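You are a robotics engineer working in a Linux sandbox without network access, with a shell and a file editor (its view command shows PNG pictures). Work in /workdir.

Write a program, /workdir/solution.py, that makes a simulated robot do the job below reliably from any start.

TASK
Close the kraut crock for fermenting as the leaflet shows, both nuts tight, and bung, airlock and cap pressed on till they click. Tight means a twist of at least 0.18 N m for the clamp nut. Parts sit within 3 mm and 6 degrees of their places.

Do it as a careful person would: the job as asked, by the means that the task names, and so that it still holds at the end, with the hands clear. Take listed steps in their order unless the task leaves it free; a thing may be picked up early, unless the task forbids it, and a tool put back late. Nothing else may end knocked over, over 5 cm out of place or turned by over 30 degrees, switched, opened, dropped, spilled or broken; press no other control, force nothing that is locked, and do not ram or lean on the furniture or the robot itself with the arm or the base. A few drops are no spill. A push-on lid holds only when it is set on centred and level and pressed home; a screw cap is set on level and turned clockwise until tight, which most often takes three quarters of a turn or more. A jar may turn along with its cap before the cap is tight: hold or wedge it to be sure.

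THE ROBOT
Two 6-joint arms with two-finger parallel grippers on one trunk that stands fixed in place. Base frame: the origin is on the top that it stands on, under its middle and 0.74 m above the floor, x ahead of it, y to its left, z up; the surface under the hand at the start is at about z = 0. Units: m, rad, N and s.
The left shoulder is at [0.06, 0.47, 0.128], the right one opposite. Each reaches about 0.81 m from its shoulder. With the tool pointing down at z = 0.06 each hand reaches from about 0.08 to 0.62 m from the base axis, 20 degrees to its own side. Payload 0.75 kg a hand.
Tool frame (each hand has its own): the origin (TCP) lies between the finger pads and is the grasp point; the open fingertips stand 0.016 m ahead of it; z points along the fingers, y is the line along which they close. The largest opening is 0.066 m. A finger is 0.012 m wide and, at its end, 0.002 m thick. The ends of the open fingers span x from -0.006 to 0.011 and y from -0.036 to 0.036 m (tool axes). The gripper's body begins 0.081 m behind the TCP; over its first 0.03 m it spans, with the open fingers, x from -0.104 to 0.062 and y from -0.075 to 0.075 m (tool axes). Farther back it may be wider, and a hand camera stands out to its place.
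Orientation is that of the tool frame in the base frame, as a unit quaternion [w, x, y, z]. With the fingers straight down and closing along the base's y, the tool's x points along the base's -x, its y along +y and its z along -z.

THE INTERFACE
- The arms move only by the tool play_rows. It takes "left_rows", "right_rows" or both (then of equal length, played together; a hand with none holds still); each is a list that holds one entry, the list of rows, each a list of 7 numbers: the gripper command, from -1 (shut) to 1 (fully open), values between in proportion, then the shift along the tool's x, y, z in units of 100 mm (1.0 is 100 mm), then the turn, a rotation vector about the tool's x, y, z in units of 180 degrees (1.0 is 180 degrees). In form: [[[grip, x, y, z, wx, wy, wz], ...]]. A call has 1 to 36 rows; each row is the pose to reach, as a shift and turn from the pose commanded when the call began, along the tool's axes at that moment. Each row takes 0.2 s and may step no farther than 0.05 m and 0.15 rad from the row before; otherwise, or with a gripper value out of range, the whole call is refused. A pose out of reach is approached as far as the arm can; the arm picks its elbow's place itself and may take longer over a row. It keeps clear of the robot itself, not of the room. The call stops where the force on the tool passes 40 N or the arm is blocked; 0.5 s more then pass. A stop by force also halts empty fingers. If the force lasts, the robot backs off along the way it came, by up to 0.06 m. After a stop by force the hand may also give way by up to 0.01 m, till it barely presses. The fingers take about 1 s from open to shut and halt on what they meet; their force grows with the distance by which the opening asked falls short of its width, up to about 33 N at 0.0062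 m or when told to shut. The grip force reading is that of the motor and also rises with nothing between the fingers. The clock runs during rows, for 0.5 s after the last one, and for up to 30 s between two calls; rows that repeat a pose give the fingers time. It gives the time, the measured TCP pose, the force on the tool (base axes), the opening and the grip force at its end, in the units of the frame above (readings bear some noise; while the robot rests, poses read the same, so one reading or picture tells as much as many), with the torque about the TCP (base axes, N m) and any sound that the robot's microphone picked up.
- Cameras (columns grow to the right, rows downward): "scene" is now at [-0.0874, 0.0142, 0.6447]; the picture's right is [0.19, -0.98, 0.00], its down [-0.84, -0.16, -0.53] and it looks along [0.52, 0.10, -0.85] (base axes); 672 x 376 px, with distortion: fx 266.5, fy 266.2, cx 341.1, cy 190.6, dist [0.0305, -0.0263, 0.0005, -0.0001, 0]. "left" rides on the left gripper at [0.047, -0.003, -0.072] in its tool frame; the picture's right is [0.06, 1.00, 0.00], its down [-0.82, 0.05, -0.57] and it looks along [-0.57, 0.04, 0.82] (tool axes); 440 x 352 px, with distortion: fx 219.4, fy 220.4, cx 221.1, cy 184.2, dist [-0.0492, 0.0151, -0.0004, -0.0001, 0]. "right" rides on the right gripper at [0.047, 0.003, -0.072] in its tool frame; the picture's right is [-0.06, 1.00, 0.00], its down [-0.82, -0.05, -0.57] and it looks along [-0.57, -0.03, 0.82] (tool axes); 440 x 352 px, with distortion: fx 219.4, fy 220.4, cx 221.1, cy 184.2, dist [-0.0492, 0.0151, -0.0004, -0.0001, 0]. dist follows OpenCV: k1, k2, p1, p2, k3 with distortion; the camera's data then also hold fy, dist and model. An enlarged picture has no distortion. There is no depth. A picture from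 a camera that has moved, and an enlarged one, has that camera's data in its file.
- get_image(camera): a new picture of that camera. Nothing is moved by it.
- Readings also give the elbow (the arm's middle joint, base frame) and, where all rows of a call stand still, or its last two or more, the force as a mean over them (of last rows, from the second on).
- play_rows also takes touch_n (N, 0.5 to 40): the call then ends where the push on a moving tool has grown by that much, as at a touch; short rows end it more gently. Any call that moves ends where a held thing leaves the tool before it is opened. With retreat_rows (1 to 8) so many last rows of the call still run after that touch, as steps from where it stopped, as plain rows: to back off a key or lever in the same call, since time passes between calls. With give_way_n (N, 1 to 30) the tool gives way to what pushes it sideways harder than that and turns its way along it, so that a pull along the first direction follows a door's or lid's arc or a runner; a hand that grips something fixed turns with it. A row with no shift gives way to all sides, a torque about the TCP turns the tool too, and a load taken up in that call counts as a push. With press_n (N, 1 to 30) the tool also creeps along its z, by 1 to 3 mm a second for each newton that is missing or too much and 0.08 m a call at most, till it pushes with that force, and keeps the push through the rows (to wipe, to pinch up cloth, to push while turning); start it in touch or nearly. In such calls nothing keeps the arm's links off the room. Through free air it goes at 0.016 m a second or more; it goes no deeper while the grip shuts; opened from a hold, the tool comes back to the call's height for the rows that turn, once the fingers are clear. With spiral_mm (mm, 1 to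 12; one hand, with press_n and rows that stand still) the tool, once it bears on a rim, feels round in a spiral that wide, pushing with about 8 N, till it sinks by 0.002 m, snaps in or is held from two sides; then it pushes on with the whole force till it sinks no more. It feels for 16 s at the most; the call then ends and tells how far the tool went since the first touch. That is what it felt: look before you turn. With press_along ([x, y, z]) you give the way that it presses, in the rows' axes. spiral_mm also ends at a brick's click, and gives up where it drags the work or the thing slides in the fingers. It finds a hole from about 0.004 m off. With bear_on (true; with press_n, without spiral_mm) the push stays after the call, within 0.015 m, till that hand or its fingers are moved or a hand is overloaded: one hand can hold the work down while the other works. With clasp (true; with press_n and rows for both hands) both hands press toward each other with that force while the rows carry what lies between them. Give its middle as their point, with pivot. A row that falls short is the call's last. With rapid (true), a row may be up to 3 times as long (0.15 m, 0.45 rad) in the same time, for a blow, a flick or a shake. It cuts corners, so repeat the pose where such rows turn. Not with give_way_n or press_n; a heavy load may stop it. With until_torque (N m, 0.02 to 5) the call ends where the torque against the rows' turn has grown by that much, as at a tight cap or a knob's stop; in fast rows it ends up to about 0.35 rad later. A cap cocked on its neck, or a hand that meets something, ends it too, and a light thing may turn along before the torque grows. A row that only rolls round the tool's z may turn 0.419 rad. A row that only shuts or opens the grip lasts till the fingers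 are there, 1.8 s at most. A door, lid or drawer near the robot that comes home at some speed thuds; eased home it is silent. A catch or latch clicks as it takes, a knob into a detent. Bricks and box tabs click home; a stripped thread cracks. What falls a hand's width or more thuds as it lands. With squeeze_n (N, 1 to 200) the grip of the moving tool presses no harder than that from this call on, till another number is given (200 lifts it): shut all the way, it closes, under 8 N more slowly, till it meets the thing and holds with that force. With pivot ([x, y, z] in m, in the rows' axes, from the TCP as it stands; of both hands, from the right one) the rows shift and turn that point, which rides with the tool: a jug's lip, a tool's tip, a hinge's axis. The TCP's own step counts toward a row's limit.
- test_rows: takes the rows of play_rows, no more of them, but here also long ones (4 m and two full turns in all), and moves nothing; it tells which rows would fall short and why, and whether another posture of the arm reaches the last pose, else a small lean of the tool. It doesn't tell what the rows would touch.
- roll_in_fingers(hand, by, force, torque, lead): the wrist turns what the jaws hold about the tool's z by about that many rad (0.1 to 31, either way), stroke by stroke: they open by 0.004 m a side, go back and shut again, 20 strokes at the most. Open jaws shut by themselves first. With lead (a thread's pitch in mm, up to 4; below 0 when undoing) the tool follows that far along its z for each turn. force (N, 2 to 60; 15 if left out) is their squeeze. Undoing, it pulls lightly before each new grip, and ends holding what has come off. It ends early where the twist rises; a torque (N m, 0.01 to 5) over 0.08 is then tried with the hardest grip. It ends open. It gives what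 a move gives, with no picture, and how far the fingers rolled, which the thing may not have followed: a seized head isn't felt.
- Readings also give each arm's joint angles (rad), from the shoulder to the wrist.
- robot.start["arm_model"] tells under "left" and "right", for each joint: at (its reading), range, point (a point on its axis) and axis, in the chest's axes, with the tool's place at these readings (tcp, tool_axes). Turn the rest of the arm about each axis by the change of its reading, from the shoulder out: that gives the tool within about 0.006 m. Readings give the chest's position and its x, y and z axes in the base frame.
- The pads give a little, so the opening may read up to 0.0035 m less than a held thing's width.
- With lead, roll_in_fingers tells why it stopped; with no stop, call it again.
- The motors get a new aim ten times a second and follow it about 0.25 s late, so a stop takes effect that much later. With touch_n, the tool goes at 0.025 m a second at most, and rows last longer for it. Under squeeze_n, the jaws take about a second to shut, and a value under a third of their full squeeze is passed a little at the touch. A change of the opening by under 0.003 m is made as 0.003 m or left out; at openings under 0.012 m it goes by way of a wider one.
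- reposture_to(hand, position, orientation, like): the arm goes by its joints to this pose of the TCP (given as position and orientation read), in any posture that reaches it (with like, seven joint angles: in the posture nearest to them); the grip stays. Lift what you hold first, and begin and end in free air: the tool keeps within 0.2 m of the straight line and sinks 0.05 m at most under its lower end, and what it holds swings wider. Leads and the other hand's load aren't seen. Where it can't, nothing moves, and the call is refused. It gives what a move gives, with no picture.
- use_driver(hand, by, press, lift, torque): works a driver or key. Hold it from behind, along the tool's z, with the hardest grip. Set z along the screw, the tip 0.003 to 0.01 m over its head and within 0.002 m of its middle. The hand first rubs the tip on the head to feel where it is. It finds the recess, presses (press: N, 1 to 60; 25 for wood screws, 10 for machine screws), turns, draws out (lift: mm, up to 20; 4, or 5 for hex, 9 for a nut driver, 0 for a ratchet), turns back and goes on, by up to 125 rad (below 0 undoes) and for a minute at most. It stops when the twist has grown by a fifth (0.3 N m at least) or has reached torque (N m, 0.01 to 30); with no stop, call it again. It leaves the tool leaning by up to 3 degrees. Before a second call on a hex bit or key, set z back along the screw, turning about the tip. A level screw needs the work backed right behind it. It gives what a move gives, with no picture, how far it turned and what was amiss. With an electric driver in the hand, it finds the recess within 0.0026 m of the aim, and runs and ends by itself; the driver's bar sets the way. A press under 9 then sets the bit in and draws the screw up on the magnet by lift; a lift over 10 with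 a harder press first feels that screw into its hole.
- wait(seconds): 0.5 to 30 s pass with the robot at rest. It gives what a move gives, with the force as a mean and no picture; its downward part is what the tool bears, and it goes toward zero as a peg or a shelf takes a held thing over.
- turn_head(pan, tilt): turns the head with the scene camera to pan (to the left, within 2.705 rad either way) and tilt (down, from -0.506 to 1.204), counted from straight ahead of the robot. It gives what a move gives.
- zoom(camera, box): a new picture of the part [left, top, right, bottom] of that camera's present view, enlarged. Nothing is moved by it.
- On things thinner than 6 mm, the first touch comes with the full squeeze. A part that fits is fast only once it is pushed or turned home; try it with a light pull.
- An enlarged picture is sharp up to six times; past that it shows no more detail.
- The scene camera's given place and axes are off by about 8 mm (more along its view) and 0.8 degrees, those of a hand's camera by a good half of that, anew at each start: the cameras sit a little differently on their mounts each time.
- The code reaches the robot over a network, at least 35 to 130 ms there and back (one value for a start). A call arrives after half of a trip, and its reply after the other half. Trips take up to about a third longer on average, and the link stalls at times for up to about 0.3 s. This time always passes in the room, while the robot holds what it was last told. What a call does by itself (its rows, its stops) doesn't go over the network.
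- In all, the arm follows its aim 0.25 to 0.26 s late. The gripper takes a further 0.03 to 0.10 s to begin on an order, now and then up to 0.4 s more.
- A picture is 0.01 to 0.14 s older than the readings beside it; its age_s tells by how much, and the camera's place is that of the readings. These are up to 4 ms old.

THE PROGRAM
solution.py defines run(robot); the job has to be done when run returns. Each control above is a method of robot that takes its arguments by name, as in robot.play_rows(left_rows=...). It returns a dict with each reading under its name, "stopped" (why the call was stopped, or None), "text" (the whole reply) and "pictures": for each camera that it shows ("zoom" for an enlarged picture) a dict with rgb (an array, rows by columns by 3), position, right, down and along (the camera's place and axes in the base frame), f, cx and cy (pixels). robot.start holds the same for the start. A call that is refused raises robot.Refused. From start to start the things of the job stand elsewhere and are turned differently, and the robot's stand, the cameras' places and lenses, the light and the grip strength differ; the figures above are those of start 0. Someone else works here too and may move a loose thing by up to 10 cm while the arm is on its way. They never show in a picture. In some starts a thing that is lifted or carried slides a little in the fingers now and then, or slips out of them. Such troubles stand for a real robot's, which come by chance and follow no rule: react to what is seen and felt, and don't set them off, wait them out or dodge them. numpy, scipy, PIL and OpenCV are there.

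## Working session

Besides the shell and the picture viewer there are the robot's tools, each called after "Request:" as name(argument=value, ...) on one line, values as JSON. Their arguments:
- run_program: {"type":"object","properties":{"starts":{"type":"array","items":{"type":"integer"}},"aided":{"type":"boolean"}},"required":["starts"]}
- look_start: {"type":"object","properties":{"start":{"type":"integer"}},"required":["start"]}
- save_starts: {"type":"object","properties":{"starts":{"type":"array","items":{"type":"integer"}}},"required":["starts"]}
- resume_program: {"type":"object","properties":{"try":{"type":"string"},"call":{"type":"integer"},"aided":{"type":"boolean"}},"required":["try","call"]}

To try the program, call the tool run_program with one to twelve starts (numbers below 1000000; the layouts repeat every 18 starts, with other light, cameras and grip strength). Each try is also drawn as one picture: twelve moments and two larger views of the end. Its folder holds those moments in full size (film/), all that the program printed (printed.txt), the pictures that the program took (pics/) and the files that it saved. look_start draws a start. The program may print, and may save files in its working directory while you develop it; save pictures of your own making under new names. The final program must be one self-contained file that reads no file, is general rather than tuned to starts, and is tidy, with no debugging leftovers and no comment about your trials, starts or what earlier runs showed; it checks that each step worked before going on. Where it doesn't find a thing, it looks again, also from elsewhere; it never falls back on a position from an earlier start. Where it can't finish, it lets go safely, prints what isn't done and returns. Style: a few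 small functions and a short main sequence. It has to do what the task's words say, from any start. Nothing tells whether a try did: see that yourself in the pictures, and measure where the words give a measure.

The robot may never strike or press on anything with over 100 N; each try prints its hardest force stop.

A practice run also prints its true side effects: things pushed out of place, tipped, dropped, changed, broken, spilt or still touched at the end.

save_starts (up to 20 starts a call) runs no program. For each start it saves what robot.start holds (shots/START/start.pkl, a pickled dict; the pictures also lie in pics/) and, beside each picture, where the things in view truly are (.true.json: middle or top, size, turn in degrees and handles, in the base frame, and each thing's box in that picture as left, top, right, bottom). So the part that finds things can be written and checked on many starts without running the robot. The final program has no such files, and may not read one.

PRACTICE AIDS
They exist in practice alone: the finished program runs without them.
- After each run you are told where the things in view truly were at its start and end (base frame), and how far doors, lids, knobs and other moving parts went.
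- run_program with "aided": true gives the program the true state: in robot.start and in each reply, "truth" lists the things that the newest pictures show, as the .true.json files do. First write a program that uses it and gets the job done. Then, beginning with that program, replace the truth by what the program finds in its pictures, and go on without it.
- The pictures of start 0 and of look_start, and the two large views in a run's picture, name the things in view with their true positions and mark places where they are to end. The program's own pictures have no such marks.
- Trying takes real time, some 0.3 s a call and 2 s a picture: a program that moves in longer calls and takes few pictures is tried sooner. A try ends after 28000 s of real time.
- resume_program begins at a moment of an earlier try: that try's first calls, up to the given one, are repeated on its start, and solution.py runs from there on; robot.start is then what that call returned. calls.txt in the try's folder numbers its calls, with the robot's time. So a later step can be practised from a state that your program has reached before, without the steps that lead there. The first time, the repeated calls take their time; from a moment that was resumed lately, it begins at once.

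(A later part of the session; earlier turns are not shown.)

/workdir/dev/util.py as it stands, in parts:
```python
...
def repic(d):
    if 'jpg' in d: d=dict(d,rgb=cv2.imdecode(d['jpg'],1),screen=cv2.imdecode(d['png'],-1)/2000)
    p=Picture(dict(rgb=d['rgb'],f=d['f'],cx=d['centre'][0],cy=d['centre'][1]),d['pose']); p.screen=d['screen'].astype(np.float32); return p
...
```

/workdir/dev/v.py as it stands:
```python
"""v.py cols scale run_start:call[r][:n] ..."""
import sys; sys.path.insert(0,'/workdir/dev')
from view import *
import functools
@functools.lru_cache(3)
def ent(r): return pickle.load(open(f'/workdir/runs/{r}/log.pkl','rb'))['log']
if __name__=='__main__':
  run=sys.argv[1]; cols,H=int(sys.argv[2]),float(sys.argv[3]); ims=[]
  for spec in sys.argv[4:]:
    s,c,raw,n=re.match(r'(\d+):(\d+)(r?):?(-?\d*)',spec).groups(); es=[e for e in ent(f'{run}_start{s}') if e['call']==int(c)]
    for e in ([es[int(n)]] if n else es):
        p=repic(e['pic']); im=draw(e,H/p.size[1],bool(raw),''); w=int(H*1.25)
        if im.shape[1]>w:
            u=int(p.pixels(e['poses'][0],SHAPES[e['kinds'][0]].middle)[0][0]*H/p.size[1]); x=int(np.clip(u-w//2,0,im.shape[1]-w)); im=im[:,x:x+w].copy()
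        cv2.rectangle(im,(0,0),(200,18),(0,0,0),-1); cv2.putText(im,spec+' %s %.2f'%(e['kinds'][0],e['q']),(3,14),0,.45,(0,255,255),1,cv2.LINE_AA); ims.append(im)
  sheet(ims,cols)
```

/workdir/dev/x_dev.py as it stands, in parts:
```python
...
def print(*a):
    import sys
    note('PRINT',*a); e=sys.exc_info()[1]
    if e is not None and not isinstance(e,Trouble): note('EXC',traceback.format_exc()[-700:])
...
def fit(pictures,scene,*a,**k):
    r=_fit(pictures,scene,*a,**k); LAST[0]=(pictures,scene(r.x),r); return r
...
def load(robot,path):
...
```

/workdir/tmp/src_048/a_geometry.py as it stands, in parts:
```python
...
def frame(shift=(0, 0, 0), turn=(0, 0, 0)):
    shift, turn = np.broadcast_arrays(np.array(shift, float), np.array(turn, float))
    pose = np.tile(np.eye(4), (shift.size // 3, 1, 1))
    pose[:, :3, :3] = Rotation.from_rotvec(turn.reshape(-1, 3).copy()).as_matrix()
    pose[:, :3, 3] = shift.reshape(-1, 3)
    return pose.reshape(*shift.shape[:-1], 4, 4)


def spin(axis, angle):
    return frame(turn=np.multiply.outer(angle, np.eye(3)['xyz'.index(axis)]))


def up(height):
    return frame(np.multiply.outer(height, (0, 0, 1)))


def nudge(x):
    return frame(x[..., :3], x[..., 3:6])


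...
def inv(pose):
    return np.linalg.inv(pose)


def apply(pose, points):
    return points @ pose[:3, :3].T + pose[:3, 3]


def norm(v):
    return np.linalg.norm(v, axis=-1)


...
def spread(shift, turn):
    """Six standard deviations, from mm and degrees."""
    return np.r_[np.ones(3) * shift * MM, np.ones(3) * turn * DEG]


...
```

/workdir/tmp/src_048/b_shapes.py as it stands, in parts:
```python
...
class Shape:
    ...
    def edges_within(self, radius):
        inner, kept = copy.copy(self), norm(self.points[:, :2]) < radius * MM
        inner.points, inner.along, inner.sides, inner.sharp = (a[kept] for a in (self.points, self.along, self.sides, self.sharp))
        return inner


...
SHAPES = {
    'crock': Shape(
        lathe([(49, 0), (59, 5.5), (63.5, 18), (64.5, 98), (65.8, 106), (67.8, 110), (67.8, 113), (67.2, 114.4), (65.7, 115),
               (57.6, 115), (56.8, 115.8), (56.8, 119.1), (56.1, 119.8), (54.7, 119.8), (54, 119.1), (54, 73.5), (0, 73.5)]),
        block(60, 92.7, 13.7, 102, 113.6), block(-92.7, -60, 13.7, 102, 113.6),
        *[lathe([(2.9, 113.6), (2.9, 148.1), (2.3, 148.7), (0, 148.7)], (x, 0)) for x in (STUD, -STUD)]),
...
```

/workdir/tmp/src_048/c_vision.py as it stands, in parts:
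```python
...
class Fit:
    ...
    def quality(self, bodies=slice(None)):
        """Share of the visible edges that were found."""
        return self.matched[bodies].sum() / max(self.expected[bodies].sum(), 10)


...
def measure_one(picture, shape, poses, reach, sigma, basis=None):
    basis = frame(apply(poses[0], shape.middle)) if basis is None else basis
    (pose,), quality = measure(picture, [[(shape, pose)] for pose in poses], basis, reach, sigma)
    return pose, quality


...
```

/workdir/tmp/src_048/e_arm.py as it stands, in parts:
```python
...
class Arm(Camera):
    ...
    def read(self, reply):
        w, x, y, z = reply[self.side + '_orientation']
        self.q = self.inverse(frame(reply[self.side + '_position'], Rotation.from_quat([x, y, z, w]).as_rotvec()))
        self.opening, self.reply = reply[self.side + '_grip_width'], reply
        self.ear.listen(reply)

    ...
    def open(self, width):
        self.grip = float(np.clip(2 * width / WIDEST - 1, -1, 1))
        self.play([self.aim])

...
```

```bash
cd /workdir && cat tmp/st1.py; echo ------; cat tmp/ld.py; echo ------; cat dev/x_dev.py; echo -----; cat dev/x_t.py; echo ----; cat build.py; ls -t tmp | head -20
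```

```text
import sys,re,glob,os; sys.path.insert(0,'tmp')
from ld import *
np.set_printoptions(precision=1)
rows=[]
for d in sorted(glob.glob('runs/04[0468]_start*')):
    N=open(d+'/notes.txt').read().split('\n'); M=[m for m in pickle.load(open(d+'/log.pkl','rb'))['moves'] if 'side' in m]
    cp=load(os.path.basename(d),'stone1').crock.pose
    S=[(int(m[1]),np.array(m[2].split(),float)) for m in (re.match(r'\[(\d+)\]  sight stone.*own \S+ \[([^\]]*)\]',l) for l in N) if m]
    for (c0,p0),(c1,p1) in zip(S,S[1:]):
        mm=[m for m in M if c0<m['call']<c1]
        if p0[2]<97 and p1[2]<97 and len(mm)==4 and c1-c0==6:
            prev=[m for m in M if m['call']<c0][-1]; s=prev['side']
            a=Arm.__new__(Arm); a=load(os.path.basename(d),'ready').arms[s=='right']
            pos=[apply(a.tool_at(m['q']),PAD) for m in [prev]+mm]; R=cp[:3,:3].T
            ty=R@prev['tool'][:3,1]
            print(d[5:],s[0],'held',p0[:2]-(0,29.6*np.sign(p0[1])),'moved',(p1-p0)[:2],'| relax',R@(pos[1]-pos[0])*1e3,'open',R@(pos[2]-pos[1])*1e3,'lift',R@(pos[3]-pos[2])*1e3,'ty',ty[:2],'lean %.0f'%(180-tilt(prev['tool'])/DEG))
------
import pickle,sys,types
sys.path.insert(0,'/workdir/dev')
from lib import *
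import lib
np.set_printoptions(suppress=True,precision=2,linewidth=200)
def load(run,tag):
    st=pickle.load(open(f'/workdir/runs/{run}/state_{tag}.pkl','rb')); robot=types.SimpleNamespace(start=st['start'])
    so=Ear(st.get("fits",0)); arms=[Arm(robot,s,so) for s in('left','right')]; head=Head.__new__(Head); head.robot=robot; head.lens=Picture.__new__(Picture)
    head.correction,head.lens.pose,head.lens.f,head.lens.centre,head.lens.size=st['head']
    b=Bench(head,arms)
    for p,d in zip(b.parts,st['parts']): p.__dict__.update(d)
    for a,d in zip(arms,st['arms']):
        a.__dict__.update({k:v for k,v in d.items() if k not in('low','high',"sounds","ear")})
        if a.load is not None: a.load=b.parts[a.load]
        a.failures=[]
    return b
------
import pickle,time,os,traceback,builtins
LOG=[]; CALLS=[0]; MOVES=[]; OUT=open('notes.txt','w')
np.set_printoptions(suppress=True,precision=1,linewidth=200)
T0=time.time()
def note(*a): builtins.print(f'[{CALLS[0]}]',*[round(x,2) if isinstance(x,float) else x for x in a],flush=True,file=OUT)
def print(*a):
    import sys
    note('PRINT',*a); e=sys.exc_info()[1]
    if e is not None and not isinstance(e,Trouble): note('EXC',traceback.format_exc()[-700:])
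TRUTH=[None]
class Counted:
    def __init__(s,r): s.r=r; s.start=r.start; s.Refused=r.Refused
    def __getattr__(s,n):
        f=getattr(s.r,n)
        def g(**k):
            CALLS[0]+=1; r=f(**k)
            if 'truth' in r: TRUTH[0]=r['truth']
            if n=='test_rows' and 'every row is in' not in r['text']: note('TEST',r['text'][:200])
            if n in('zoom','test_rows','get_image') and (r.get('heard') or 'heard' in r['text']): note('SOUND IN',n,r.get('heard'),r['text'][-100:])
            if n not in('zoom','test_rows','get_image'):
                MOVES.append(dict(call=CALLS[0],name=n,opt={a:b for a,b in k.items() if 'rows' not in a},reply={a:b for a,b in r.items() if a!='pictures'}))
                for l in r['text'].split('\n'):
                    if any(w in l.lower() for w in('sound','click','thud','crack','heard')): note('SOUND',l[:150])
                if r.get('stopped'): note('STOP',r['stopped'][:110].replace('; the commanded pose is now the measured one',''))
            return r
        return g
def wrap(cls,name,after):
    f=getattr(cls,name)
    def g(*a,**k):
        r=f(*a,**k); after(r,*a,**k); return r
    setattr(cls,name,g)
def hook(name,after):
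    f=globals()[name]
    def g(*a,**k):
        r=f(*a,**k); after(r,*a,**k); return r
    globals()[name]=g
def _played(r,a,path,**k): MOVES[-1].update(side=a.side,aim=path[-1].copy(),q=a.q.copy(),tool=a.tool,sag=a.sag.copy(),rows=len(path),ok=r)
wrap(Arm,'play',_played)
_fit=fit; LAST=[None]; KEEP=[False]
def kind_of(shape): return ([k for k,v in SHAPES.items() if v is shape]+['stone'])[0]
def fit(pictures,scene,*a,**k):
    r=_fit(pictures,scene,*a,**k); LAST[0]=(pictures,scene(r.x),r); return r
def pack(p): return dict(jpg=cv2.imencode('.jpg',p.rgb,[cv2.IMWRITE_JPEG_QUALITY,97,cv2.IMWRITE_JPEG_SAMPLING_FACTOR,cv2.IMWRITE_JPEG_SAMPLING_FACTOR_444])[1],f=p.f,centre=p.centre,pose=p.pose,png=cv2.imencode('.png',(p.screen*2000).astype(np.uint16))[1])
def keep(tag):
    pictures,scene,r=LAST[0]; n=0
    for p,b in zip(pictures,scene):
        LOG.append(dict(call=CALLS[0],tag=tag,kinds=[kind_of(s) for s,_ in b],poses=[T for _,T in b],q=r.quality(slice(n,n+len(b))),pic=pack(p),truth=TRUTH[0])); n+=len(b)
def _measured(r,picture,scenes,basis,reach,sigma):
    import inspect
    if 'sight' not in [f.function for f in inspect.stack(0)[1:5]]:
        LOG.append(dict(call=CALLS[0],tag='m',kinds=[kind_of(s) for s,_ in scenes[0]],poses=r[0],q=r[1],pic=pack(picture),truth=TRUTH[0]))
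hook('measure',_measured)
def true_rel(bench,part,pose):
    if not TRUTH[0]: return ''
    c=[t for t in TRUTH[0] if t['name']=='kraut crock']; m=apply(pose,part.shape.middle)
    p=sorted([t for t in TRUTH[0] if t['name'].endswith(part.kind)],key=lambda t:norm(t['centre']-m))
    if not c or not p: return ''
    C=frame((*c[0]['centre'][:2],0),(0,0,c[0]['yaw']*DEG))
    if C[:2,0]@bench.crock.pose[:2,0]<0: C=C@spin('z',np.pi)
    return 'true',apply(inv(C),np.array(p[0]['centre']))*1e3,p[0]['tilt']
_sight=sight
def sight(bench,arm,part,seat):
    try: pose,seated=_sight(bench,arm,part,seat)
    except Trouble: r=LAST[0][2]; note(' sight failed',part.kind,(r.matched).round(),(r.expected).round()); raise
    finally: keep('sight'); qs=[round(float(l['q']),2) for l in LOG[-2:]]; r=LAST[0][2]; n=len(r.matched)//2; qs+=['own %.2f/%.2f'%(r.quality([0]),r.quality([n]))]
    rel=inv(bench.crock.pose)@pose
    note(' sight',part.kind,arm.side[0],*qs,apply(rel,part.shape.middle)*1e3,*true_rel(bench,part,pose),'mis',np.array(misfit(part,pose,seated)),'trim',(apply(arm.trim,pose[:3,3])-pose[:3,3])*1e3)
    return pose,seated
def probe(arm,nut,torque,angle,start):
    r=arm.reply; s=arm.side; g=apply(inv(start),apply(nut.pose,NUT_GRIP[:3,3]))
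    note('h %.1f turn %.0f T %s'%(nut.pose[2,3]*1e3,angle/DEG,','.join('%.2f'%t for t in torque)),'dev',(apply(arm.tool,g)-apply(start,g))*1e3,'M',r[s+'_moment'],'w',r[s+'_grip_width'],'lag6 %.0f'%((arm.aim-arm.q)[5]*1e3),truth(arm,'nut',nut.middle) if AIDED[0] else '')
hook('reach_nut',lambda r,*a:note('stroke',r[0].side,len(r[1]),180-tilt(r[1][0])/DEG))
hook('turn_nut',lambda r,arm,nut,*a,**k:note('h %.1f turns %.2f T %s'%(nut.pose[2,3]*1e3,nut.turns,','.join('%.2f'%t for t in r))))
def _pressed(r,a,goal,force,point): note('  press',force,(apply(a.tool,point)-apply(goal,point))*1e3,'Fz',a.reply[a.side+'_force'][2])
wrap(Arm,'press',_pressed)
hook('pick',lambda r,bench,part,move:r and note('picked',part.kind,move.arm.side,'cost %.1f lean %.0f'%(move.cost,180-tilt(move.arm.tool)/DEG),'w %.1f'%(move.arm.opening*1e3),twist(move.grasp@part.in_hand)/spread(1,1)))
def save(bench,start,tag):
    st=dict(start={k:v for k,v in start.items()},fits=bench.ear.fits,calls=CALLS[0],parts=[p.__dict__ for p in bench.parts],head=(bench.head.correction,bench.head.lens.pose,bench.head.lens.f,bench.head.lens.centre,bench.head.lens.size),
        arms=[{k:(bench.parts.index(v) if k=='load' and v else v) for k,v in a.__dict__.items() if k not in('robot','lens','reply','ear')} for a in bench.arms])
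    pickle.dump(st,open(f'state_{tag}.pkl','wb')); note('== saved',tag,'%.0f s'%(time.time()-T0),'cpu %.0f'%time.process_time())
    pickle.dump(dict(log=LOG,moves=MOVES),open('log.pkl','wb'))
def load(robot,path):
    st=pickle.load(open(path,'rb')); robot.start=st['start']; CALLS[0]=st['calls']
    so=Ear(st.get('fits',0)); arms=[Arm(robot,s,so) for s in('left','right')]; head=Head.__new__(Head); head.robot=robot; head.lens=Picture.__new__(Picture)
    head.correction,head.lens.pose,head.lens.f,head.lens.centre,head.lens.size=st['head']
    b=Bench(head,arms)
    for p,d in zip(b.parts,st['parts']): p.__dict__.update(d); p.not_at=p.not_at if isinstance(p.not_at,tuple) else ()
    for a,d in zip(arms,st['arms']):
        a.__dict__.update({k:v for k,v in d.items() if k not in('low','high','sounds','ear')})
        if a.load is not None: a.load=b.parts[a.load]
    return b
def dev_run(robot,job,state=None):
    robot=Counted(robot); AIDED[0]='truth' in robot.start; bench=None
    try:
        if state: bench=load(robot,state)
        else: bench=get_ready(robot); save(bench,robot.start,'ready')
        KEEP[0]=True
        job(bench,lambda tag:save(bench,robot.start,tag))
    except Exception as e:
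        note('EXC',traceback.format_exc()[-900:] if not isinstance(e,Trouble) else (e,[f.name for f in traceback.extract_tb(e.__traceback__)][2:]))
        builtins.print('EXC',repr(e)[:100])
        if bench: save(bench,robot.start,'exc')
    pickle.dump(dict(log=LOG,moves=MOVES),open('log.pkl','wb'))
def truth(arm,name,near):
    t=arm.robot.zoom(camera=arm.side,box=[0,0,440,352]).get('truth',[])
    return [([round(c*1e3) for c in x['centre']],round(x['yaw']),x['tilt']) for x in t if name in x['name'] and norm(np.array(x['centre'][:2])-near[:2])<.04]
AIDED=[False]
-----
TAGS='grid stone1 stone2 chk1 chk2 seal lid start1 run2 run1 tight1 tight2 again1 bung cup bell again2 cap'.split()
def job(bench,save):
    for tag,step in list(zip(TAGS,leaflet_steps(bench)))[TAGS.index(FROM):TAGS.index(TO)+1]:
        attempt(bench,fit_part,*step[1:]); save(tag)
    attempt(bench,clear_hands)
FROM,TO='grid','cap'
def run(robot): dev_run(robot,job)
----
import sys,glob
src=''.join(open(f).read() for f in sorted(glob.glob('/workdir/src/[a-z]_*.py')))
open('/workdir/dev/lib.py','w').write(src)
open('/workdir/solution.py','w').write(src+''.join('\n\n'+open(f).read() for f in sys.argv[1:]))
a.png
st1.py
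nu9.py
src_048
p49.py
src_047
p48.py
p47.py
p46.py
k50.py
k49.py
k48.py
k47.pkl
k47.py
e46b.py
nu8.py
nu7.py
nu6.py
side.py
e46.py
```

```bash
cd /workdir && cat dev/z.py; cat dev/sum.sh; cat dev/n.sh; ls runs/048_start177 | head -30; ls runs/048_start177/pics | wc -l; nproc; df -h /workdir | tail -1
```

```text
"""z.py run cols size radius_mm start:call[r]:n ... crops round first body"""
import sys; sys.path.insert(0,'/workdir/dev')
from v import *
run=sys.argv[1]; cols,H,R=int(sys.argv[2]),int(sys.argv[3]),float(sys.argv[4]); ims=[]
for spec in sys.argv[5:]:
    s,c,raw,n=re.match(r'(\d+):(\d+)(r?):?(-?\d*)',spec).groups(); es=[e for e in ent(f'{run}_start{s}') if e['call']==int(c)]
    for e in ([es[int(n)]] if n else es):
        p=repic(e['pic']); uv,z=p.pixels(e['poses'][0],SHAPES[e['kinds'][0]].middle); r=R*MM*p.f/float(z); k=H/2/r
        M=np.array([[k,0,H/2-k*uv[0]],[0,k,H/2-k*uv[1]]])
        im=cv2.warpAffine((255*(p.rgb[...,::-1]/255.)**.65).astype(np.uint8),M,(H,H),flags=cv2.INTER_CUBIC)
        if not raw:
            B=[(SHAPES[a],T) for a,T in zip(e['kinds'],e['poses'])]; D=p.depths(B)
            for j,(sh,T) in enumerate(B):
                for u,v in p.pixels(T,sh.points[p.visible(sh,T,D)])[0]@M[:,:2].T+M[:,2]: cv2.circle(im,(int(u*8),int(v*8)),8,(0,255,0) if j else (255,0,255),-1,cv2.LINE_AA,3)
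        cv2.putText(im,spec,(3,14),0,.45,(0,255,255),1,cv2.LINE_AA); ims.append(im)
sheet(ims,cols)
#!/bin/bash
# sum.sh run starts... : troubles only
r=$1; shift
for s in "$@"; do echo "=== $s"; grep -E 'PRINT|STOP|EXC|SOUND|saved|TEST' runs/${r}_start$s/notes.txt | grep -v 'torque grew' | sed -E 's/ [0-9]+ s cpu [0-9]+//; s/== saved /+/; s/stopped in row [0-9]+ //; s/\(the readings.*//; s/PRINT //; s/SOUND heard: //' | cut -c1-95 | tr '\n' ' '; echo; done
#!/bin/bash
awk -F'[][]' -v a=$2 -v b=$3 '$2>=a && $2<=b' runs/$1/notes.txt | sed -E 's/ +/ /g; s/\[ /[/g; s/ \]/]/g; s/w 0.03 //; s/ trim.*//; s/ sight//; s/stopped in row [0-9]+ //' | cut -c1-${4:-135}
calls.txt
film
film.png
log.pkl
notes.txt
pics
printed.txt
solution.py
state_again1.pkl
state_again2.pkl
state_bell.pkl
state_bung.pkl
state_cap.pkl
state_chk1.pkl
state_chk2.pkl
state_cup.pkl
state_grid.pkl
state_lid.pkl
state_ready.pkl
state_run1.pkl
state_run2.pkl
state_seal.pkl
state_start1.pkl
state_stone1.pkl
state_stone2.pkl
state_tight1.pkl
state_tight2.pkl
808
2
/dev/vda        252G   23G   60G  28% /
```

```bash
cd /workdir && cat dev/v.py; ls runs/048_start177/pics | head -8; tail -30 runs/048_start177/printed.txt; grep -n 'stone' runs/048_start177/notes.txt | cut -c1-170 | head -40
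```

```text
"""v.py cols scale run_start:call[r][:n] ..."""
import sys; sys.path.insert(0,'/workdir/dev')
from view import *
import functools
@functools.lru_cache(3)
def ent(r): return pickle.load(open(f'/workdir/runs/{r}/log.pkl','rb'))['log']
if __name__=='__main__':
  run=sys.argv[1]; cols,H=int(sys.argv[2]),float(sys.argv[3]); ims=[]
  for spec in sys.argv[4:]:
    s,c,raw,n=re.match(r'(\d+):(\d+)(r?):?(-?\d*)',spec).groups(); es=[e for e in ent(f'{run}_start{s}') if e['call']==int(c)]
    for e in ([es[int(n)]] if n else es):
        p=repic(e['pic']); im=draw(e,H/p.size[1],bool(raw),''); w=int(H*1.25)
        if im.shape[1]>w:
            u=int(p.pixels(e['poses'][0],SHAPES[e['kinds'][0]].middle)[0][0]*H/p.size[1]); x=int(np.clip(u-w//2,0,im.shape[1]-w)); im=im[:,x:x+w].copy()
        cv2.rectangle(im,(0,0),(200,18),(0,0,0),-1); cv2.putText(im,spec+' %s %.2f'%(e['kinds'][0],e['q']),(3,14),0,.45,(0,255,255),1,cv2.LINE_AA); ims.append(im)
  sheet(ims,cols)
000_left.json
000_left.png
000_right.json
000_right.png
000_scene.json
000_scene.png
005_zoom.json
005_zoom.png
12:[165] picked stone left cost 2.9 lean 9 w 14.7 [-0.2 -1.2  2.9 -0.5 -0.   0.5]
13:[198] picked stone right cost 2.0 lean 9 w 14.7 [ 0.9  0.2  3.6 -0.  -0.3  0.4]
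14:[205]  sight stone r 0.75 0.8 own 0.84/0.97 [  0.7  28.5 148.2] mis [ 1.3 54.6  0.2] trim [-0.4  0.4 -0.9]
15:[207]  sight stone r 0.76 0.83 own 0.80/1.00 [  0.6  28.5 147.7] mis [ 1.2 54.   0.2] trim [-0.5  0.2 -1.5]
16:[212]  sight stone r 0.77 0.81 own 0.94/1.00 [  0.6  29.3 129.9] mis [ 0.6 36.3  1.5] trim [-0.3  0.3 -1.3]
17:[215]  sight stone r 0.72 0.82 own 0.84/0.76 [  1.3  29.8 103.5] mis [1.4 9.8 0.8] trim [-0.5  0.3 -1.3]
18:[227]  sight stone r 0.7 0.82 own 0.87/0.30 [ 0.3 30.3 94.6] mis [0.7 0.9 0.6] trim [-0.6  0.2 -1.1]
19:[233]  sight stone r 0.7 0.8 own 0.98/0.83 [ 1.  29.8 94.3] mis [1.  0.7 1.3] trim [-0.5  0.5 -1. ]
20:[233] == saved stone1 374 s cpu 52
21:[254] picked stone left cost 3.5 lean 1 w 14.7 [ 0.  -0.3  0.5  0.   0.   0.3]
22:[287] picked stone right cost 2.7 lean 19 w 14.7 [ 0.4 -0.1  2.3  0.1 -0.3  0.5]
23:[292]  sight stone r 0.74 0.78 own 0.76/0.87 [  2.  -28.1 147.1] mis [ 2.5 53.4  0.5] trim [-0.9  0.6 -1. ]
24:[295]  sight stone r 0.74 0.78 own 0.77/0.90 [ -0.8 -28.9 142.6] mis [ 1.1 49.   0.5] trim [-0.8  0.6 -0.9]
25:[305]  sight stone r 0.6 0.79 own 0.72/0.86 [ -1.  -29.9 125.1] mis [ 1.1 31.4  1.1] trim [-0.6  0.4 -0.8]
26:[308]  sight stone r 0.73 0.78 own 0.83/0.75 [  0.3 -29.9 104. ] mis [ 0.4 10.4  0.1] trim [-0.8  0.6 -1. ]
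27:[313]  sight stone r 0.75 0.78 own 0.93/0.82 [  0.6 -30.   94.6] mis [0.7 1.  0.7] trim [-0.5  0.4 -1.2]
28:[319]  sight stone r 0.66 0.79 own 0.94/0.92 [  0.8 -30.4  93.4] mis [ 1.2 -0.2  0.4] trim [ 0.   0.6 -1.3]
29:[319] == saved stone2 490 s cpu 67
30:[333]  sight stone r 0.69 0.8 own 0.96/0.98 [ 0.6 30.5 93.6] mis [ 1.1 -0.1  0.8] trim [-0.2  0.4 -0.8]
32:[349]  sight stone r 0.6 0.81 own 0.88/0.92 [  0.8 -30.   93.8] mis [0.9 0.2 0.2] trim [-0.5  0.9 -0.7]
```

```bash
cd /workdir && cat dev/view.py | head -30; cat > tmp/st2.py <<'E'
import sys,re,glob,os; sys.path.insert(0,'tmp'); sys.path.insert(0,'dev')
from view import *
import copy
np.set_printoptions(precision=1,suppress=True,linewidth=200)
base=SHAPES['stone'].edges_within(46)
def sharpened(sel):
    s=copy.copy(base); d=(s.sides[:,0]*s.sides[:,1]).sum(1); s.sharp=s.sharp|(sel(s.points*1e3,d)); return s
flat=lambda p:(p[:,1]<10.2)
V={'old':base,
   'both':sharpened(lambda p,d:(d<0.8)&flat(p)&(p[:,2]>14)&(p[:,2]<15.1)),
   'low':sharpened(lambda p,d:(d<0.8)&flat(p)&(p[:,2]>14)&(p[:,2]<14.5)),
   'top':sharpened(lambda p,d:(d<0.8)&flat(p)&(p[:,2]>14.5)&(p[:,2]<15.1))}
print({k:int(v.sharp.sum()) for k,v in V.items()})
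out=[]
for d in sorted(glob.glob(sys.argv[1])):
    L=pickle.load(open(d+'/log.pkl','rb')); M=[m for m in L['moves'] if 'side' in m]
    S=[e for e in L['log'] if e['tag']=='sight' and e['kinds'][0]=='stone']
    for n,f in zip(S[::2],S[1::2]):
        prev=[m for m in M if m['call']<n['call']][-1]
        if prev['reply'][prev['side']+'_grip_width']<0.04: continue
        near,far=repic(n['pic']),repic(f['pic']); view=n['poses'][1]@inv(f['poses'][1]); C=f['poses'][1]
        rel0=apply(inv(C)@f['poses'][0],base.middle)*1e3
        if rel0[2]>100: continue
        seat=C@up(0.0784)@spin('z',np.pi*(rel0[1]<0)); row=[]
        for k,sh in V.items():
            pose=measure_one(near,sh,[view@seat],0.008,spread([3,3,1],2))[0]; basis=frame(apply(seat,sh.middle))
            oth=[(base if a=='stone' else SHAPES[a],T) for a,T in zip(f['kinds'][1:],f['poses'][1:])]
            def scene(x):
                b=[(sh,inv(view)@basis@nudge(x)@inv(basis)@pose)]+oth
                return [[(s,view@T) for s,T in b],b]
            r=fit([near,far],scene,spread(3,3),(5,3,2,2)); P=scene(r.x)[1][0][1]
            e=apply(inv(seat)@P,sh.middle)*1e3-sh.middle*1e3; nn=len(r.matched)//2
            row.append(np.r_[e,r.quality([0]),r.quality([nn])])
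        out.append(row)
        print(d[5:],n['call'],'ab'[int(rel0[1]<0)],*[f'{k} {x[:3]} {x[3]:.2f}/{x[4]:.2f}' for k,x in zip(V,row)],flush=True)
out=np.array(out); e=norm(out[...,:2])
print(len(out),'>2.0',(e>2).sum(0),'>2.4',(e>2.4).sum(0),'median',np.median(e,0))
E
python3 build.py dev/x_dev.py dev/x_t.py; time python3 tmp/st2.py 'runs/048_start*'
```

```text
"""view.py run cols scale call[r][:n] ... : overlays of logged measurements (n: index among that call's entries)"""
import sys; sys.path.insert(0,'/workdir/dev')
from util import *
import os,re
def entries(run): return pickle.load(open(glob.glob(f'/workdir/runs/{run}*/log.pkl')[0],'rb'))['log']
def draw(e,scale,raw=False,label=''):
    pic=repic(e['pic']); im=cv2.resize((255*(pic.rgb[...,::-1]/255.)**.7).astype(np.uint8),None,fx=scale,fy=scale,interpolation=cv2.INTER_CUBIC if scale>1 else cv2.INTER_AREA)
    bodies=[(SHAPES[k],p) for k,p in zip(e['kinds'],e['poses'])]; D=pic.depths(bodies)
    for n,(sh,T) in enumerate([] if raw else bodies):
        for u,v in (pic.pixels(T,sh.points[pic.visible(sh,T,D)])[0]+.5)*scale-.5: cv2.circle(im,(int(round(u*8)),int(round(v*8))),5,(255,0,255) if n==0 else (0,255,0),-1,cv2.LINE_AA,3)
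    cv2.putText(im,label+' %s %.2f'%(e['kinds'][0],e['q']),(3,14),0,.45,(0,255,255),1,cv2.LINE_AA); return im
def sheet(ims,cols):
    h=max(i.shape[0] for i in ims); w=max(i.shape[1] for i in ims); out=np.zeros((h*-(-len(ims)//cols),w*cols,3),np.uint8)
    for n,i in enumerate(ims): out[n//cols*h:n//cols*h+i.shape[0],n%cols*w:n%cols*w+i.shape[1]]=i
    cv2.imwrite('/workdir/tmp/a.png',out)
if __name__=='__main__':
    if os.path.exists('/workdir/tmp/a.png'): os.remove('/workdir/tmp/a.png')
    run,cols,scale=sys.argv[1],int(sys.argv[2]),float(sys.argv[3]); L=entries(run); ims=[]
    for spec in sys.argv[4:]:
        c,raw,n=re.match(r'(\d+)(r?):?(\d*)',spec).groups(); es=[e for e in L if e['call']==int(c)]
        ims+=[draw(e,scale,bool(raw),spec) for e in ([es[int(n)]] if n else es)]
    sheet(ims,cols)
{'old': 0, 'both': 36, 'low': 18, 'top': 18}
048_start168 256 a old [-0.   0.   0.7] 0.72/0.66 both [ 0.  -0.3  0.6] 0.65/0.92 low [-0.  -0.1  0.7] 0.63/0.61 top [-0.  -0.3  0.6] 0.78/0.92
048_start168 338 b old [ 0.5  0.9 -0.2] 0.85/0.80 both [ 0.6  1.1 -0.6] 0.58/0.63 low [0.8 0.9 0.2] 0.86/0.60 top [ 0.3 -0.   0.6] 0.59/0.92
048_start168 353 a old [-0.3 -0.2  0.6] 0.82/0.94 both [-0.3 -0.3  0.7] 0.60/0.94 low [-0.3 -0.3  0.8] 0.82/0.94 top [-0.  -1.   0.1] 0.73/0.91
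048_start168 368 b old [ 0.2  0.7 -0. ] 0.83/0.84 both [ 0.3  0.8 -0.2] 0.60/0.73 low [0.5 0.6 0.5] 0.84/0.84 top [-0.2 -0.3  0.9] 0.57/0.91
048_start169 176 a old [-0.9  4.1  0.1] 0.73/0.60 both [-0.1 -0.3  0.5] 0.52/0.63 low [ 0.1 -0.3  0.4] 0.68/0.73 top [-0.2 -0.8 -0.3] 0.58/0.68
048_start169 191 a old [ 0.1 -0.3  0.4] 0.81/0.63 both [-0.1 -0.6 -0.1] 0.75/0.56 low [-0.2 -0.1  0.9] 0.78/0.71 top [-0.1 -0.6 -0.1] 0.70/0.75
048_start169 245 b old [-0.9  0.3  0.9] 0.87/0.69 both [-0.9  0.3  0.8] 0.87/0.68 low [-0.9  0.3  0.9] 0.87/0.69 top [-0.9  0.3  0.8] 0.87/0.68
048_start169 259 a old [ 0.3 -0.2  0.3] 0.91/0.50 both [ 0.6 -0.5  0.1] 0.75/0.62 low [-0.1 -0.1  0.7] 0.91/0.65 top [ 0.6 -0.7 -0.5] 0.73/0.66
048_start169 273 b old [-1.   0.3  0.3] 0.91/0.75 both [-1.2  0.5  1. ] 0.66/0.70 low [-1.2  0.6  0.9] 0.91/0.66 top [-1.1  0.   0.2] 0.84/0.74
048_start170 252 a old [ 0.1 -0.3  1.1] 0.97/0.76 both [ 0.6 -0.2  2. ] 0.64/0.87 low [ 0.1 -0.3  1.1] 0.97/0.76 top [ 0.6 -0.2  2. ] 0.64/0.87
048_start170 339 b old [-0.8  1.   0.4] 0.36/0.85 both [-0.2 -7.  -0.9] 0.36/0.21 low [-0.6  0.6  0.8] 0.32/0.88 top [-0.4 -7.1 -0.8] 0.42/0.21
048_start170 354 a old [-0.3  1.2  0.6] 0.92/0.86 both [-0.3  1.2  0.7] 0.65/0.89 low [-0.3  1.2  0.6] 0.92/0.86 top [-0.3  1.2  0.7] 0.65/0.89
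048_start170 368 b old [-0.6  1.3  0. ] 0.87/0.87 both [-0.5  1.4  0.1] 0.63/0.70 low [-0.4  1.5  0.1] 0.84/0.92 top [0.3 0.6 1. ] 0.70/0.87
048_start171 191 a old [-0.5 -1.4 -0. ] 0.98/0.65 both [-0.6 -1.3  0.4] 0.96/0.71 low [-0.5 -1.4 -0. ] 0.98/0.65 top [-0.6 -1.3  0.4] 0.96/0.71
048_start171 263 b old [-0.4  0.8  0.6] 0.88/0.85 both [-0.4  0.6  0.8] 0.77/0.84 low [-0.3  0.8  0.6] 0.88/0.70 top [-0.4  0.8  0.6] 0.75/0.87
048_start171 278 a old [-0.6 -1.2  0.7] 0.95/0.91 both [-0.6 -1.4  0.6] 0.95/0.89 low [-0.6 -1.2  0.7] 0.95/0.91 top [-0.6 -1.4  0.6] 0.95/0.89
048_start171 292 b old [-0.5  0.8  0.4] 0.96/0.84 both [-0.5  0.8  0.4] 0.69/0.70 low [-0.5  0.8  0.4] 0.92/0.90 top [-0.1 -0.2  1.7] 0.84/0.91
048_start172 226 a old [-0.8 -0.4 -0.1] 0.73/0.18 both [-1.2 -3.7  0.6] 0.52/0.78 low [-1.2 -3.7  0.7] 0.68/0.70 top [-0.7 -4.4  0.3] 0.51/0.81
048_start172 298 b old [0.4 7.3 0.4] 0.58/0.10 both [0.3 3.1 0.2] 0.64/0.67 low [0.4 3.1 0.3] 0.83/0.83 top [0.7 2.2 1.4] 0.72/0.74
048_start172 341 b old [-2.8  2.1  0.6] 0.79/0.77 both [-3.   2.   0.7] 0.73/0.62 low [-2.8  2.2  0.5] 0.67/0.85 top [-2.9  2.   0.7] 0.71/0.67
048_start172 393 b old [-1.3 -2.3  0.5] 0.84/0.84 both [-1.4 -2.3  0.6] 0.73/0.74 low [-1.3 -2.2  0.4] 0.78/0.86 top [-1.3 -2.4  0.5] 0.64/0.89
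048_start172 408 b old [-0.8 -1.8 -0. ] 0.84/0.86 both [-1.6 -3.   1.2] 0.56/0.61 low [-1.1 -2.1  0.2] 0.88/0.91 top [-1.6 -2.9  1.2] 0.77/0.87
048_start172 422 a old [-0.4 -0.6  0.6] 0.91/0.92 both [-0.4 -0.7  0.5] 0.92/0.95 low [-0.4 -0.6  0.6] 0.91/0.92 top [-0.4 -0.7  0.5] 0.92/0.95
048_start172 436 b old [-1.2 -2.   0.2] 0.80/0.88 both [-1.1 -1.9  0.2] 0.67/0.68 low [-1.1 -1.9  0.2] 0.85/0.91 top [-0.9 -2.8  1.1] 0.77/0.82
048_start173 216 a old [-0.1  0.7  0.7] 0.93/0.70 both [-0.2  0.4  0.7] 0.78/0.82 low [-0.1  0.7  0.7] 0.93/0.70 top [-0.2  0.4  0.7] 0.78/0.82
048_start173 302 b old [-2.  -1.4  0.7] 0.46/0.89 both [  0.4 -10.8  -1.1] 0.54/0.37 low [-2.1 -1.1  0.3] 0.30/0.98 top [  0.4 -11.3  -2. ] 0.50/0.62
048_start173 318 b old [-2.3 -1.5  0.7] 0.99/0.93 both [-2.3 -1.5  0.6] 0.71/0.79 low [-2.3 -1.5  0.6] 0.99/0.93 top [-2.2 -2.5  2. ] 0.88/0.93
048_start173 385 b old [0.4 1.1 0.7] 0.97/0.86 both [0.4 1.3 0.5] 0.68/0.82 low [0.3 1.3 0.5] 0.99/0.81 top [0.5 0.2 1.9] 0.89/0.89
048_start173 399 a old [2.  2.3 0.6] 0.96/0.92 both [2.  2.3 0.7] 0.79/0.95 low [2.  2.3 0.6] 0.96/0.92 top [2.  2.3 0.7] 0.79/0.95
048_start173 446 a old [0.4 0.4 0.8] 0.92/0.96 both [ 0.8 -0.2  0.2] 0.78/0.98 low [0.4 0.4 0.8] 0.92/0.96 top [ 0.8 -0.2  0.2] 0.78/0.98
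048_start173 460 b old [0.3 1.5 0.6] 0.97/0.83 both [0.3 1.5 0.7] 0.70/0.69 low [0.3 1.4 0.7] 0.96/0.88 top [0.1 0.5 2. ] 0.88/0.86
048_start174 212 a old [0.3 0.6 0.4] 0.72/0.69 both [0.2 0.4 0.4] 0.67/0.73 low [0.3 0.6 0.4] 0.72/0.69 top [0.2 0.4 0.4] 0.67/0.73
048_start174 270 b old [ 0.3 -0.7 -0.4] 0.90/0.83 both [-0.  -1.4  0.2] 0.64/0.55 low [-0.5 -0.6  0.4] 0.75/0.85 top [ 0.  -1.4  0.2] 0.64/0.75
048_start174 284 a old [0.3 1.  0.6] 0.81/0.76 both [0.3 1.1 0.7] 0.62/0.77 low [0.3 1.1 0.6] 0.88/0.75 top [-0.   0.5  0.6] 0.84/0.65
048_start174 333 a old [-0.5  0.7  0.9] 0.63/0.82 both [-0.5  0.7  1. ] 0.53/0.78 low [-0.5  0.8  0.9] 0.72/0.82 top [-0.9  0.3 -0. ] 0.46/0.79
048_start174 347 b old [ 0.2 -0.7  0.4] 0.71/0.85 both [-0.  -0.9  0.3] 0.65/0.67 low [ 0.2 -0.4  1.1] 0.71/0.78 top [-0.  -0.9  0.2] 0.65/0.90
048_start175 205 a old [-0.7 -0.2  0.5] 0.84/0.81 both [-0.6 -0.3  0.4] 0.56/0.84 low [-0.7 -0.2  0.5] 0.84/0.81 top [-0.6 -0.3  0.4] 0.56/0.84
048_start175 257 b old [1.1 1.1 0.8] 0.49/0.88 both [1.1 1.  0.7] 0.40/0.68 low [1.  1.1 1. ] 0.49/0.73 top [1.1 1.  0.7] 0.40/0.92
048_start175 272 a old [-0.4 -0.5  0.4] 0.88/0.92 both [-0.4 -0.6  0.3] 0.92/0.95 low [-0.4 -0.5  0.4] 0.88/0.92 top [-0.4 -0.6  0.3] 0.92/0.95
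048_start175 287 b old [ 1.3  1.8 -0.1] 0.87/0.88 both [ 1.3  1.9 -0.3] 0.69/0.85 low [1.  1.8 0.2] 0.93/0.90 top [0.8 0.9 1.2] 0.79/0.87
048_start176 233 a old [0.2 0.  0.4] 0.93/0.93 both [0.2 0.  0.5] 0.75/0.96 low [0.2 0.  0.4] 0.93/0.93 top [0.2 0.  0.5] 0.75/0.96
048_start176 336 b old [-1.2  0.4 -0. ] 0.77/0.81 both [-1.2 -0.2  0.6] 0.65/0.65 low [-0.7  0.2  0.8] 0.79/0.89 top [-1.1 -0.6  1. ] 0.83/0.90
048_start176 350 a old [ 0.1 -0.   0.3] 0.91/0.97 both [ 0.2 -0.   0.4] 0.73/0.98 low [ 0.1 -0.   0.3] 0.91/0.97 top [ 0.2 -0.   0.4] 0.73/0.98
048_start176 365 b old [-1.4 -0.1  1.2] 0.84/0.93 both [-1.4 -0.   1.4] 0.86/0.66 low [-1.4  0.   1.3] 0.84/0.95 top [-1.7 -0.5  0.3] 0.85/0.61
048_start177 233 a old [1.  0.3 0.7] 0.99/0.87 both [0.9 0.3 0.9] 0.60/0.91 low [1.  0.3 0.7] 0.99/0.87 top [0.9 0.3 0.9] 0.60/0.91
048_start177 319 b old [-0.9  0.9 -0.2] 0.91/0.90 both [-0.6  1.  -0.5] 0.59/0.90 low [-0.6  1.  -0.4] 0.87/0.96 top [ 0.1 -0.   1. ] 0.78/0.89
048_start177 333 a old [0.6 1.  0.2] 0.98/0.92 both [0.6 1.  0.2] 0.58/0.98 low [0.6 1.  0.2] 0.98/0.92 top [0.6 1.  0.2] 0.58/0.98
048_start177 349 b old [-0.6  0.3  0.3] 0.86/0.92 both [-0.9  0.5  0.2] 0.62/0.81 low [-0.8  0.4  0.2] 0.87/0.96 top [ 0.2 -0.6  1.5] 0.78/0.87
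048_start178 277 a old [ 1.2  2.8 -0. ] 0.72/0.15 both [ 0.8 -0.6  1.5] 0.47/0.91 low [ 1.   0.6 -0.5] 0.60/0.00 top [ 0.9 -0.6  1.5] 0.65/0.91
048_start178 293 a old [1.5 0.  1.1] 0.95/0.67 both [1.5 0.  1.5] 0.74/0.89 low [1.5 0.  1.1] 0.95/0.67 top [1.5 0.  1.5] 0.74/0.89
048_start178 392 b old [-0.5  1.   0. ] 0.90/0.85 both [-0.6  1.1 -0.1] 0.67/0.77 low [-0.8  1.   0.2] 0.92/0.88 top [-0.7  0.2  1.1] 0.88/0.90
048_start178 406 a old [ 1.2 -1.1  0.6] 0.91/0.93 both [ 1.1 -1.2  0.5] 0.72/0.96 low [ 1.2 -1.1  0.6] 0.91/0.93 top [ 1.1 -1.2  0.5] 0.72/0.96
048_start178 420 b old [-0.5  1.1 -0.2] 0.87/0.83 both [-0.5  1.2 -0.3] 0.64/0.76 low [-0.8  1.2  0.1] 0.86/0.88 top [-0.6  0.5  0.7] 0.72/0.87
048_start179 182 a old [-0.6 -0.4  0.6] 0.92/0.87 both [-0.6 -0.8  0.2] 0.94/0.84 low [-0.6 -0.4  0.6] 0.92/0.87 top [-0.6 -0.8  0.2] 0.94/0.84
048_start179 281 b old [1.1 1.8 0.7] 0.64/0.94 both [1.2 1.6 0.8] 0.58/0.81 low [1.1 1.8 0.7] 0.64/0.80 top [1.1 1.7 0.6] 0.51/0.95
048_start179 296 a old [-1.  -1.   0.5] 0.97/0.95 both [-0.9 -1.5 -0.3] 0.99/0.98 low [-1.  -1.   0.5] 0.97/0.95 top [-0.9 -1.5 -0.3] 0.99/0.98
048_start179 311 b old [1.2 2.  0.3] 0.91/0.88 both [1.2 2.2 0. ] 0.65/0.71 low [1.2 2.2 0.1] 0.91/0.91 top [0.6 1.2 1.3] 0.84/0.87
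57 >2.0 [12 12 12 11] >2.4 [ 8 10  8  9] median [1.2 1.2 1.2 1. ]
real	0m59.154s
user	0m55.704s
sys	0m1.903s
```

```bash
cd /workdir && sed -i "s/^   'both':.*$//; s/^   'top':.*$/}/" tmp/st2.py && (python3 tmp/st2.py 'runs/044_start*' > tmp/o1.txt & python3 tmp/st2.py 'runs/046_start*' > tmp/o2.txt; wait); python3 - <<'E'
import re,numpy as np
for f in('tmp/o1.txt','tmp/o2.txt'):
    L=open('/workdir/'+f).read().split('\n')
    for l in L:
        v=[np.array(x.split(),float) for x in re.findall(r'\[([^\]]*)\]',l)]
        if l.startswith('04'):
            if max(np.hypot(*v[0][:2]),np.hypot(*v[1][:2]))>2: print(l)
        else: print(l)
E
dev/n.sh 048_start172 215 440 | grep -v picked | head -50
```

```text
{'old': 0, 'low': 18}
044_start126 182 a old [-0.7  4.   0.1] 0.73/0.28 low [-0.1  0.3  0.5] 0.60/0.88
044_start129 313 a old [-0.6  3.4  0.2] 0.69/0.22 low [-0.6  0.8  0.4] 0.56/0.54
044_start129 364 a old [-0.3  3.   0.1] 0.78/0.25 low [-0.5  0.5  0.9] 0.55/0.88
044_start130 179 a old [-1.4  1.4  0.7] 0.75/0.88 low [-1.4  1.5  0.7] 0.85/0.91
044_start130 324 a old [-1.5  1.5  0.6] 0.75/0.80 low [-0.7  1.6  0.6] 0.83/0.63
044_start131 362 b old [-1.8 -2.5  0.9] 0.76/0.94 low [-1.6 -2.4  1.1] 0.78/0.88
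044_start131 378 b old [-2.5 -2.8  1.6] 0.80/0.66 low [-2.6 -2.8  1.7] 0.69/0.75
044_start131 461 b old [-0.3 -1.8 -0.1] 0.86/0.76 low [-0.7 -1.9  1.3] 0.84/0.79
044_start131 475 a old [ 2.4  2.3 -0.3] 0.94/0.89 low [ 2.4  2.3 -0.3] 0.94/0.89
044_start131 544 b old [ 0.9 -2.   1.2] 0.77/0.92 low [ 1.  -2.   1.7] 0.82/0.92
044_start134 217 a old [ 1.4  3.  -1. ] 0.72/0.15 low [1.2 0.2 0.4] 0.54/0.30
044_start134 327 b old [-2.7  5.6  0. ] 0.64/0.12 low [-1.1  2.1 -0. ] 0.86/0.82
044_start134 471 b old [-1.3  2.  -0.4] 0.94/0.93 low [-1.3  2.1 -0.5] 0.97/0.70
044_start134 499 b old [-1.9  1.5  0.1] 0.81/0.88 low [-1.8  1.6  0.4] 0.87/0.88
044_start136 208 a old [1. 3. 0.] 0.72/0.13 low [0.4 0.4 1.1] 0.67/0.74
044_start137 325 b old [-2.6  2.3 -3.1] 0.76/0.82 low [-2.3 -0.7  0.9] 0.91/0.88
044_start137 341 b old [-2.4 -0.9  0.6] 0.72/0.81 low [-2.4 -0.9  0.6] 0.68/0.52
044_start138 300 b old [-0.6  4.3  0. ] 0.73/0.10 low [1.2 0.2 0.7] 0.84/0.78
044_start142 402 b old [-0.5  1.9 -0.2] 0.97/0.84 low [-0.5  2.  -0.2] 0.96/0.92
62 >2.0 [17 12] >2.4 [12  6] median [1.1 1. ]

{'old': 0, 'low': 18}
046_start156 279 b old [0.1 1.5 0.3] 0.67/0.12 low [ 4.  -0.6  0.1] 0.81/0.64
046_start156 307 b old [ 2.7 -0.7  0.5] 0.75/0.64 low [ 3.1 -0.5  0.9] 0.69/0.78
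046_start156 363 b old [-2.4 -0.5  0.1] 0.70/0.79 low [-2.3 -0.5  0.2] 0.70/0.64
046_start157 193 a old [-0.4  5.7 -0.4] 0.95/0.13 low [-0.4  5.7 -0.4] 0.95/0.13
046_start157 209 a old [-3.6  3.5  1. ] 0.73/0.60 low [-3.3  3.5  0.9] 0.64/0.53
046_start157 379 b old [1.1 1.8 0.3] 0.88/0.94 low [1.1 1.9 0.4] 0.88/0.88
046_start159 273 b old [-1.9  1.5 -0. ] 0.87/0.87 low [-1.9  1.4  0.4] 0.86/0.95
046_start159 321 b old [-1.7  1.   0.5] 0.82/0.89 low [-1.8  1.1  0.5] 0.84/0.94
046_start160 240 a old [0.1 3.8 0.2] 0.70/0.00 low [-0.5  1.1 -0.4] 0.54/0.00
046_start164 184 a old [-0.7  3.5 -0.2] 0.72/0.15 low [-0.7  0.7  0.5] 0.57/0.62
046_start164 277 a old [-0.2  3.3  0. ] 0.68/0.22 low [-0.6  0.5  0.6] 0.56/0.62
046_start165 333 a old [-0.3  3.1  0.1] 0.69/0.17 low [-0.1  0.2  0.8] 0.58/0.98
046_start165 411 a old [-2.9  6.7  0.5] 0.64/0.13 low [-2.5  2.   1. ] 0.58/0.88
046_start166 286 b old [-0.   3.2 -0.1] 0.71/0.16 low [-0.2  1.1 -0.2] 0.83/0.93
58 >2.0 [12  9] >2.4 [11  6] median [1.2 1.2]

[220] stone l 0.53 0.67 own 0.75/0.00 [-0.7 29.9 96.4] mis [0.7 2.7 0.2]
[226] stone l 0.63 0.59 own 0.73/0.18 [-0.8 29.1 93.5] mis [0.9 -0.1 0.4]
[226] == saved stone1 390 s cpu 54
[254] stone l 0.65 0.74 own 0.82/0.95 [1.3 -27.7 156.4] mis [2.3 62.8 1.4]
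[257] stone l 0.56 0.64 own 0.78/0.96 [-0.5 -29.2 142.] mis [0.6 48.3 0.6]
[265] stone l 0.59 0.67 own 0.79/0.92 [-0.1 -29.4 127.9] mis [0.1 34.3 1.]
[268] stone l 0.52 0.66 own 0.88/0.87 [-1.6 -30.6 106.4] mis [1.9 12.7 0.4]
[275] stone l 0.54 0.61 own 0.78/0.14 [-1. -27.6 94.9] mis [2.3 1.3 0.4]
[277] stone l 0.55 0.6 own 0.83/0.14 [-1.4 -27.7 94.8] mis [2.3 1.1 0.3]
[284] stone l 0.66 0.6 own 0.88/0.21 [0.6 -30.4 101.3] mis [1. 7.6 0.7]
[292] stone l 0.66 0.61 own 0.78/0.07 [-0.6 -30.3 93.7] mis [0.9 0.1 0.3]
[298] stone l 0.65 0.64 own 0.66/0.20 [-1.4 -36.4 95.9] mis [6.9 2.3 0.8]
[298] PRINT trying again: the stone does not sit right
[321] STOP (left hand): the held thing left the tool
[322] PRINT trying again: the arm was held up: (left hand): the held thing left the tool; the commanded pose is now the measured one
[341] stone l 0.73 0.7 own 0.79/0.77 [2.8 -31.7 94.2] mis [3.5 0.6 2.3]
[359] stone l 0.79 0.74 own 0.85/0.97 [-1.4 -27.8 150.7] mis [2.2 57.1 0.8]
[363] stone l 0.79 0.68 own 0.88/0.95 [-0.2 -30.3 140.2] mis [0.7 46.5 0.1]
[373] stone l 0.74 0.69 own 1.00/0.92 [0.7 -29.1 127.9] mis [0.9 34.3 1.3]
[376] stone l 0.65 0.7 own 0.94/0.87 [-1.2 -29.7 105.3] mis [1.2 11.7 0.7]
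[387] stone l 0.61 0.68 own 0.79/0.93 [-1.1 -29.2 94.7] mis [1.2 1. 0.8]
[393] stone l 0.64 0.72 own 0.80/0.87 [1.3 -27.2 94.2] mis [2.7 0.5 0.7]
[393] PRINT trying again: the stone does not sit right
[408] stone l 0.75 0.72 own 0.85/0.86 [0.8 -27.8 93.7] mis [2. 0. 1.6]
[408] == saved stone2 638 s cpu 90
[422] stone l 0.75 0.73 own 0.92/0.92 [-0.4 29. 94.3] mis [0.7 0.6 0.7]
[422] == saved chk1 655 s cpu 94
[436] stone l 0.7 0.71 own 0.78/0.86 [1.2 -27.5 93.9] mis [2.4 0.2 0.3]
[436] == saved chk2 672 s cpu 97
```

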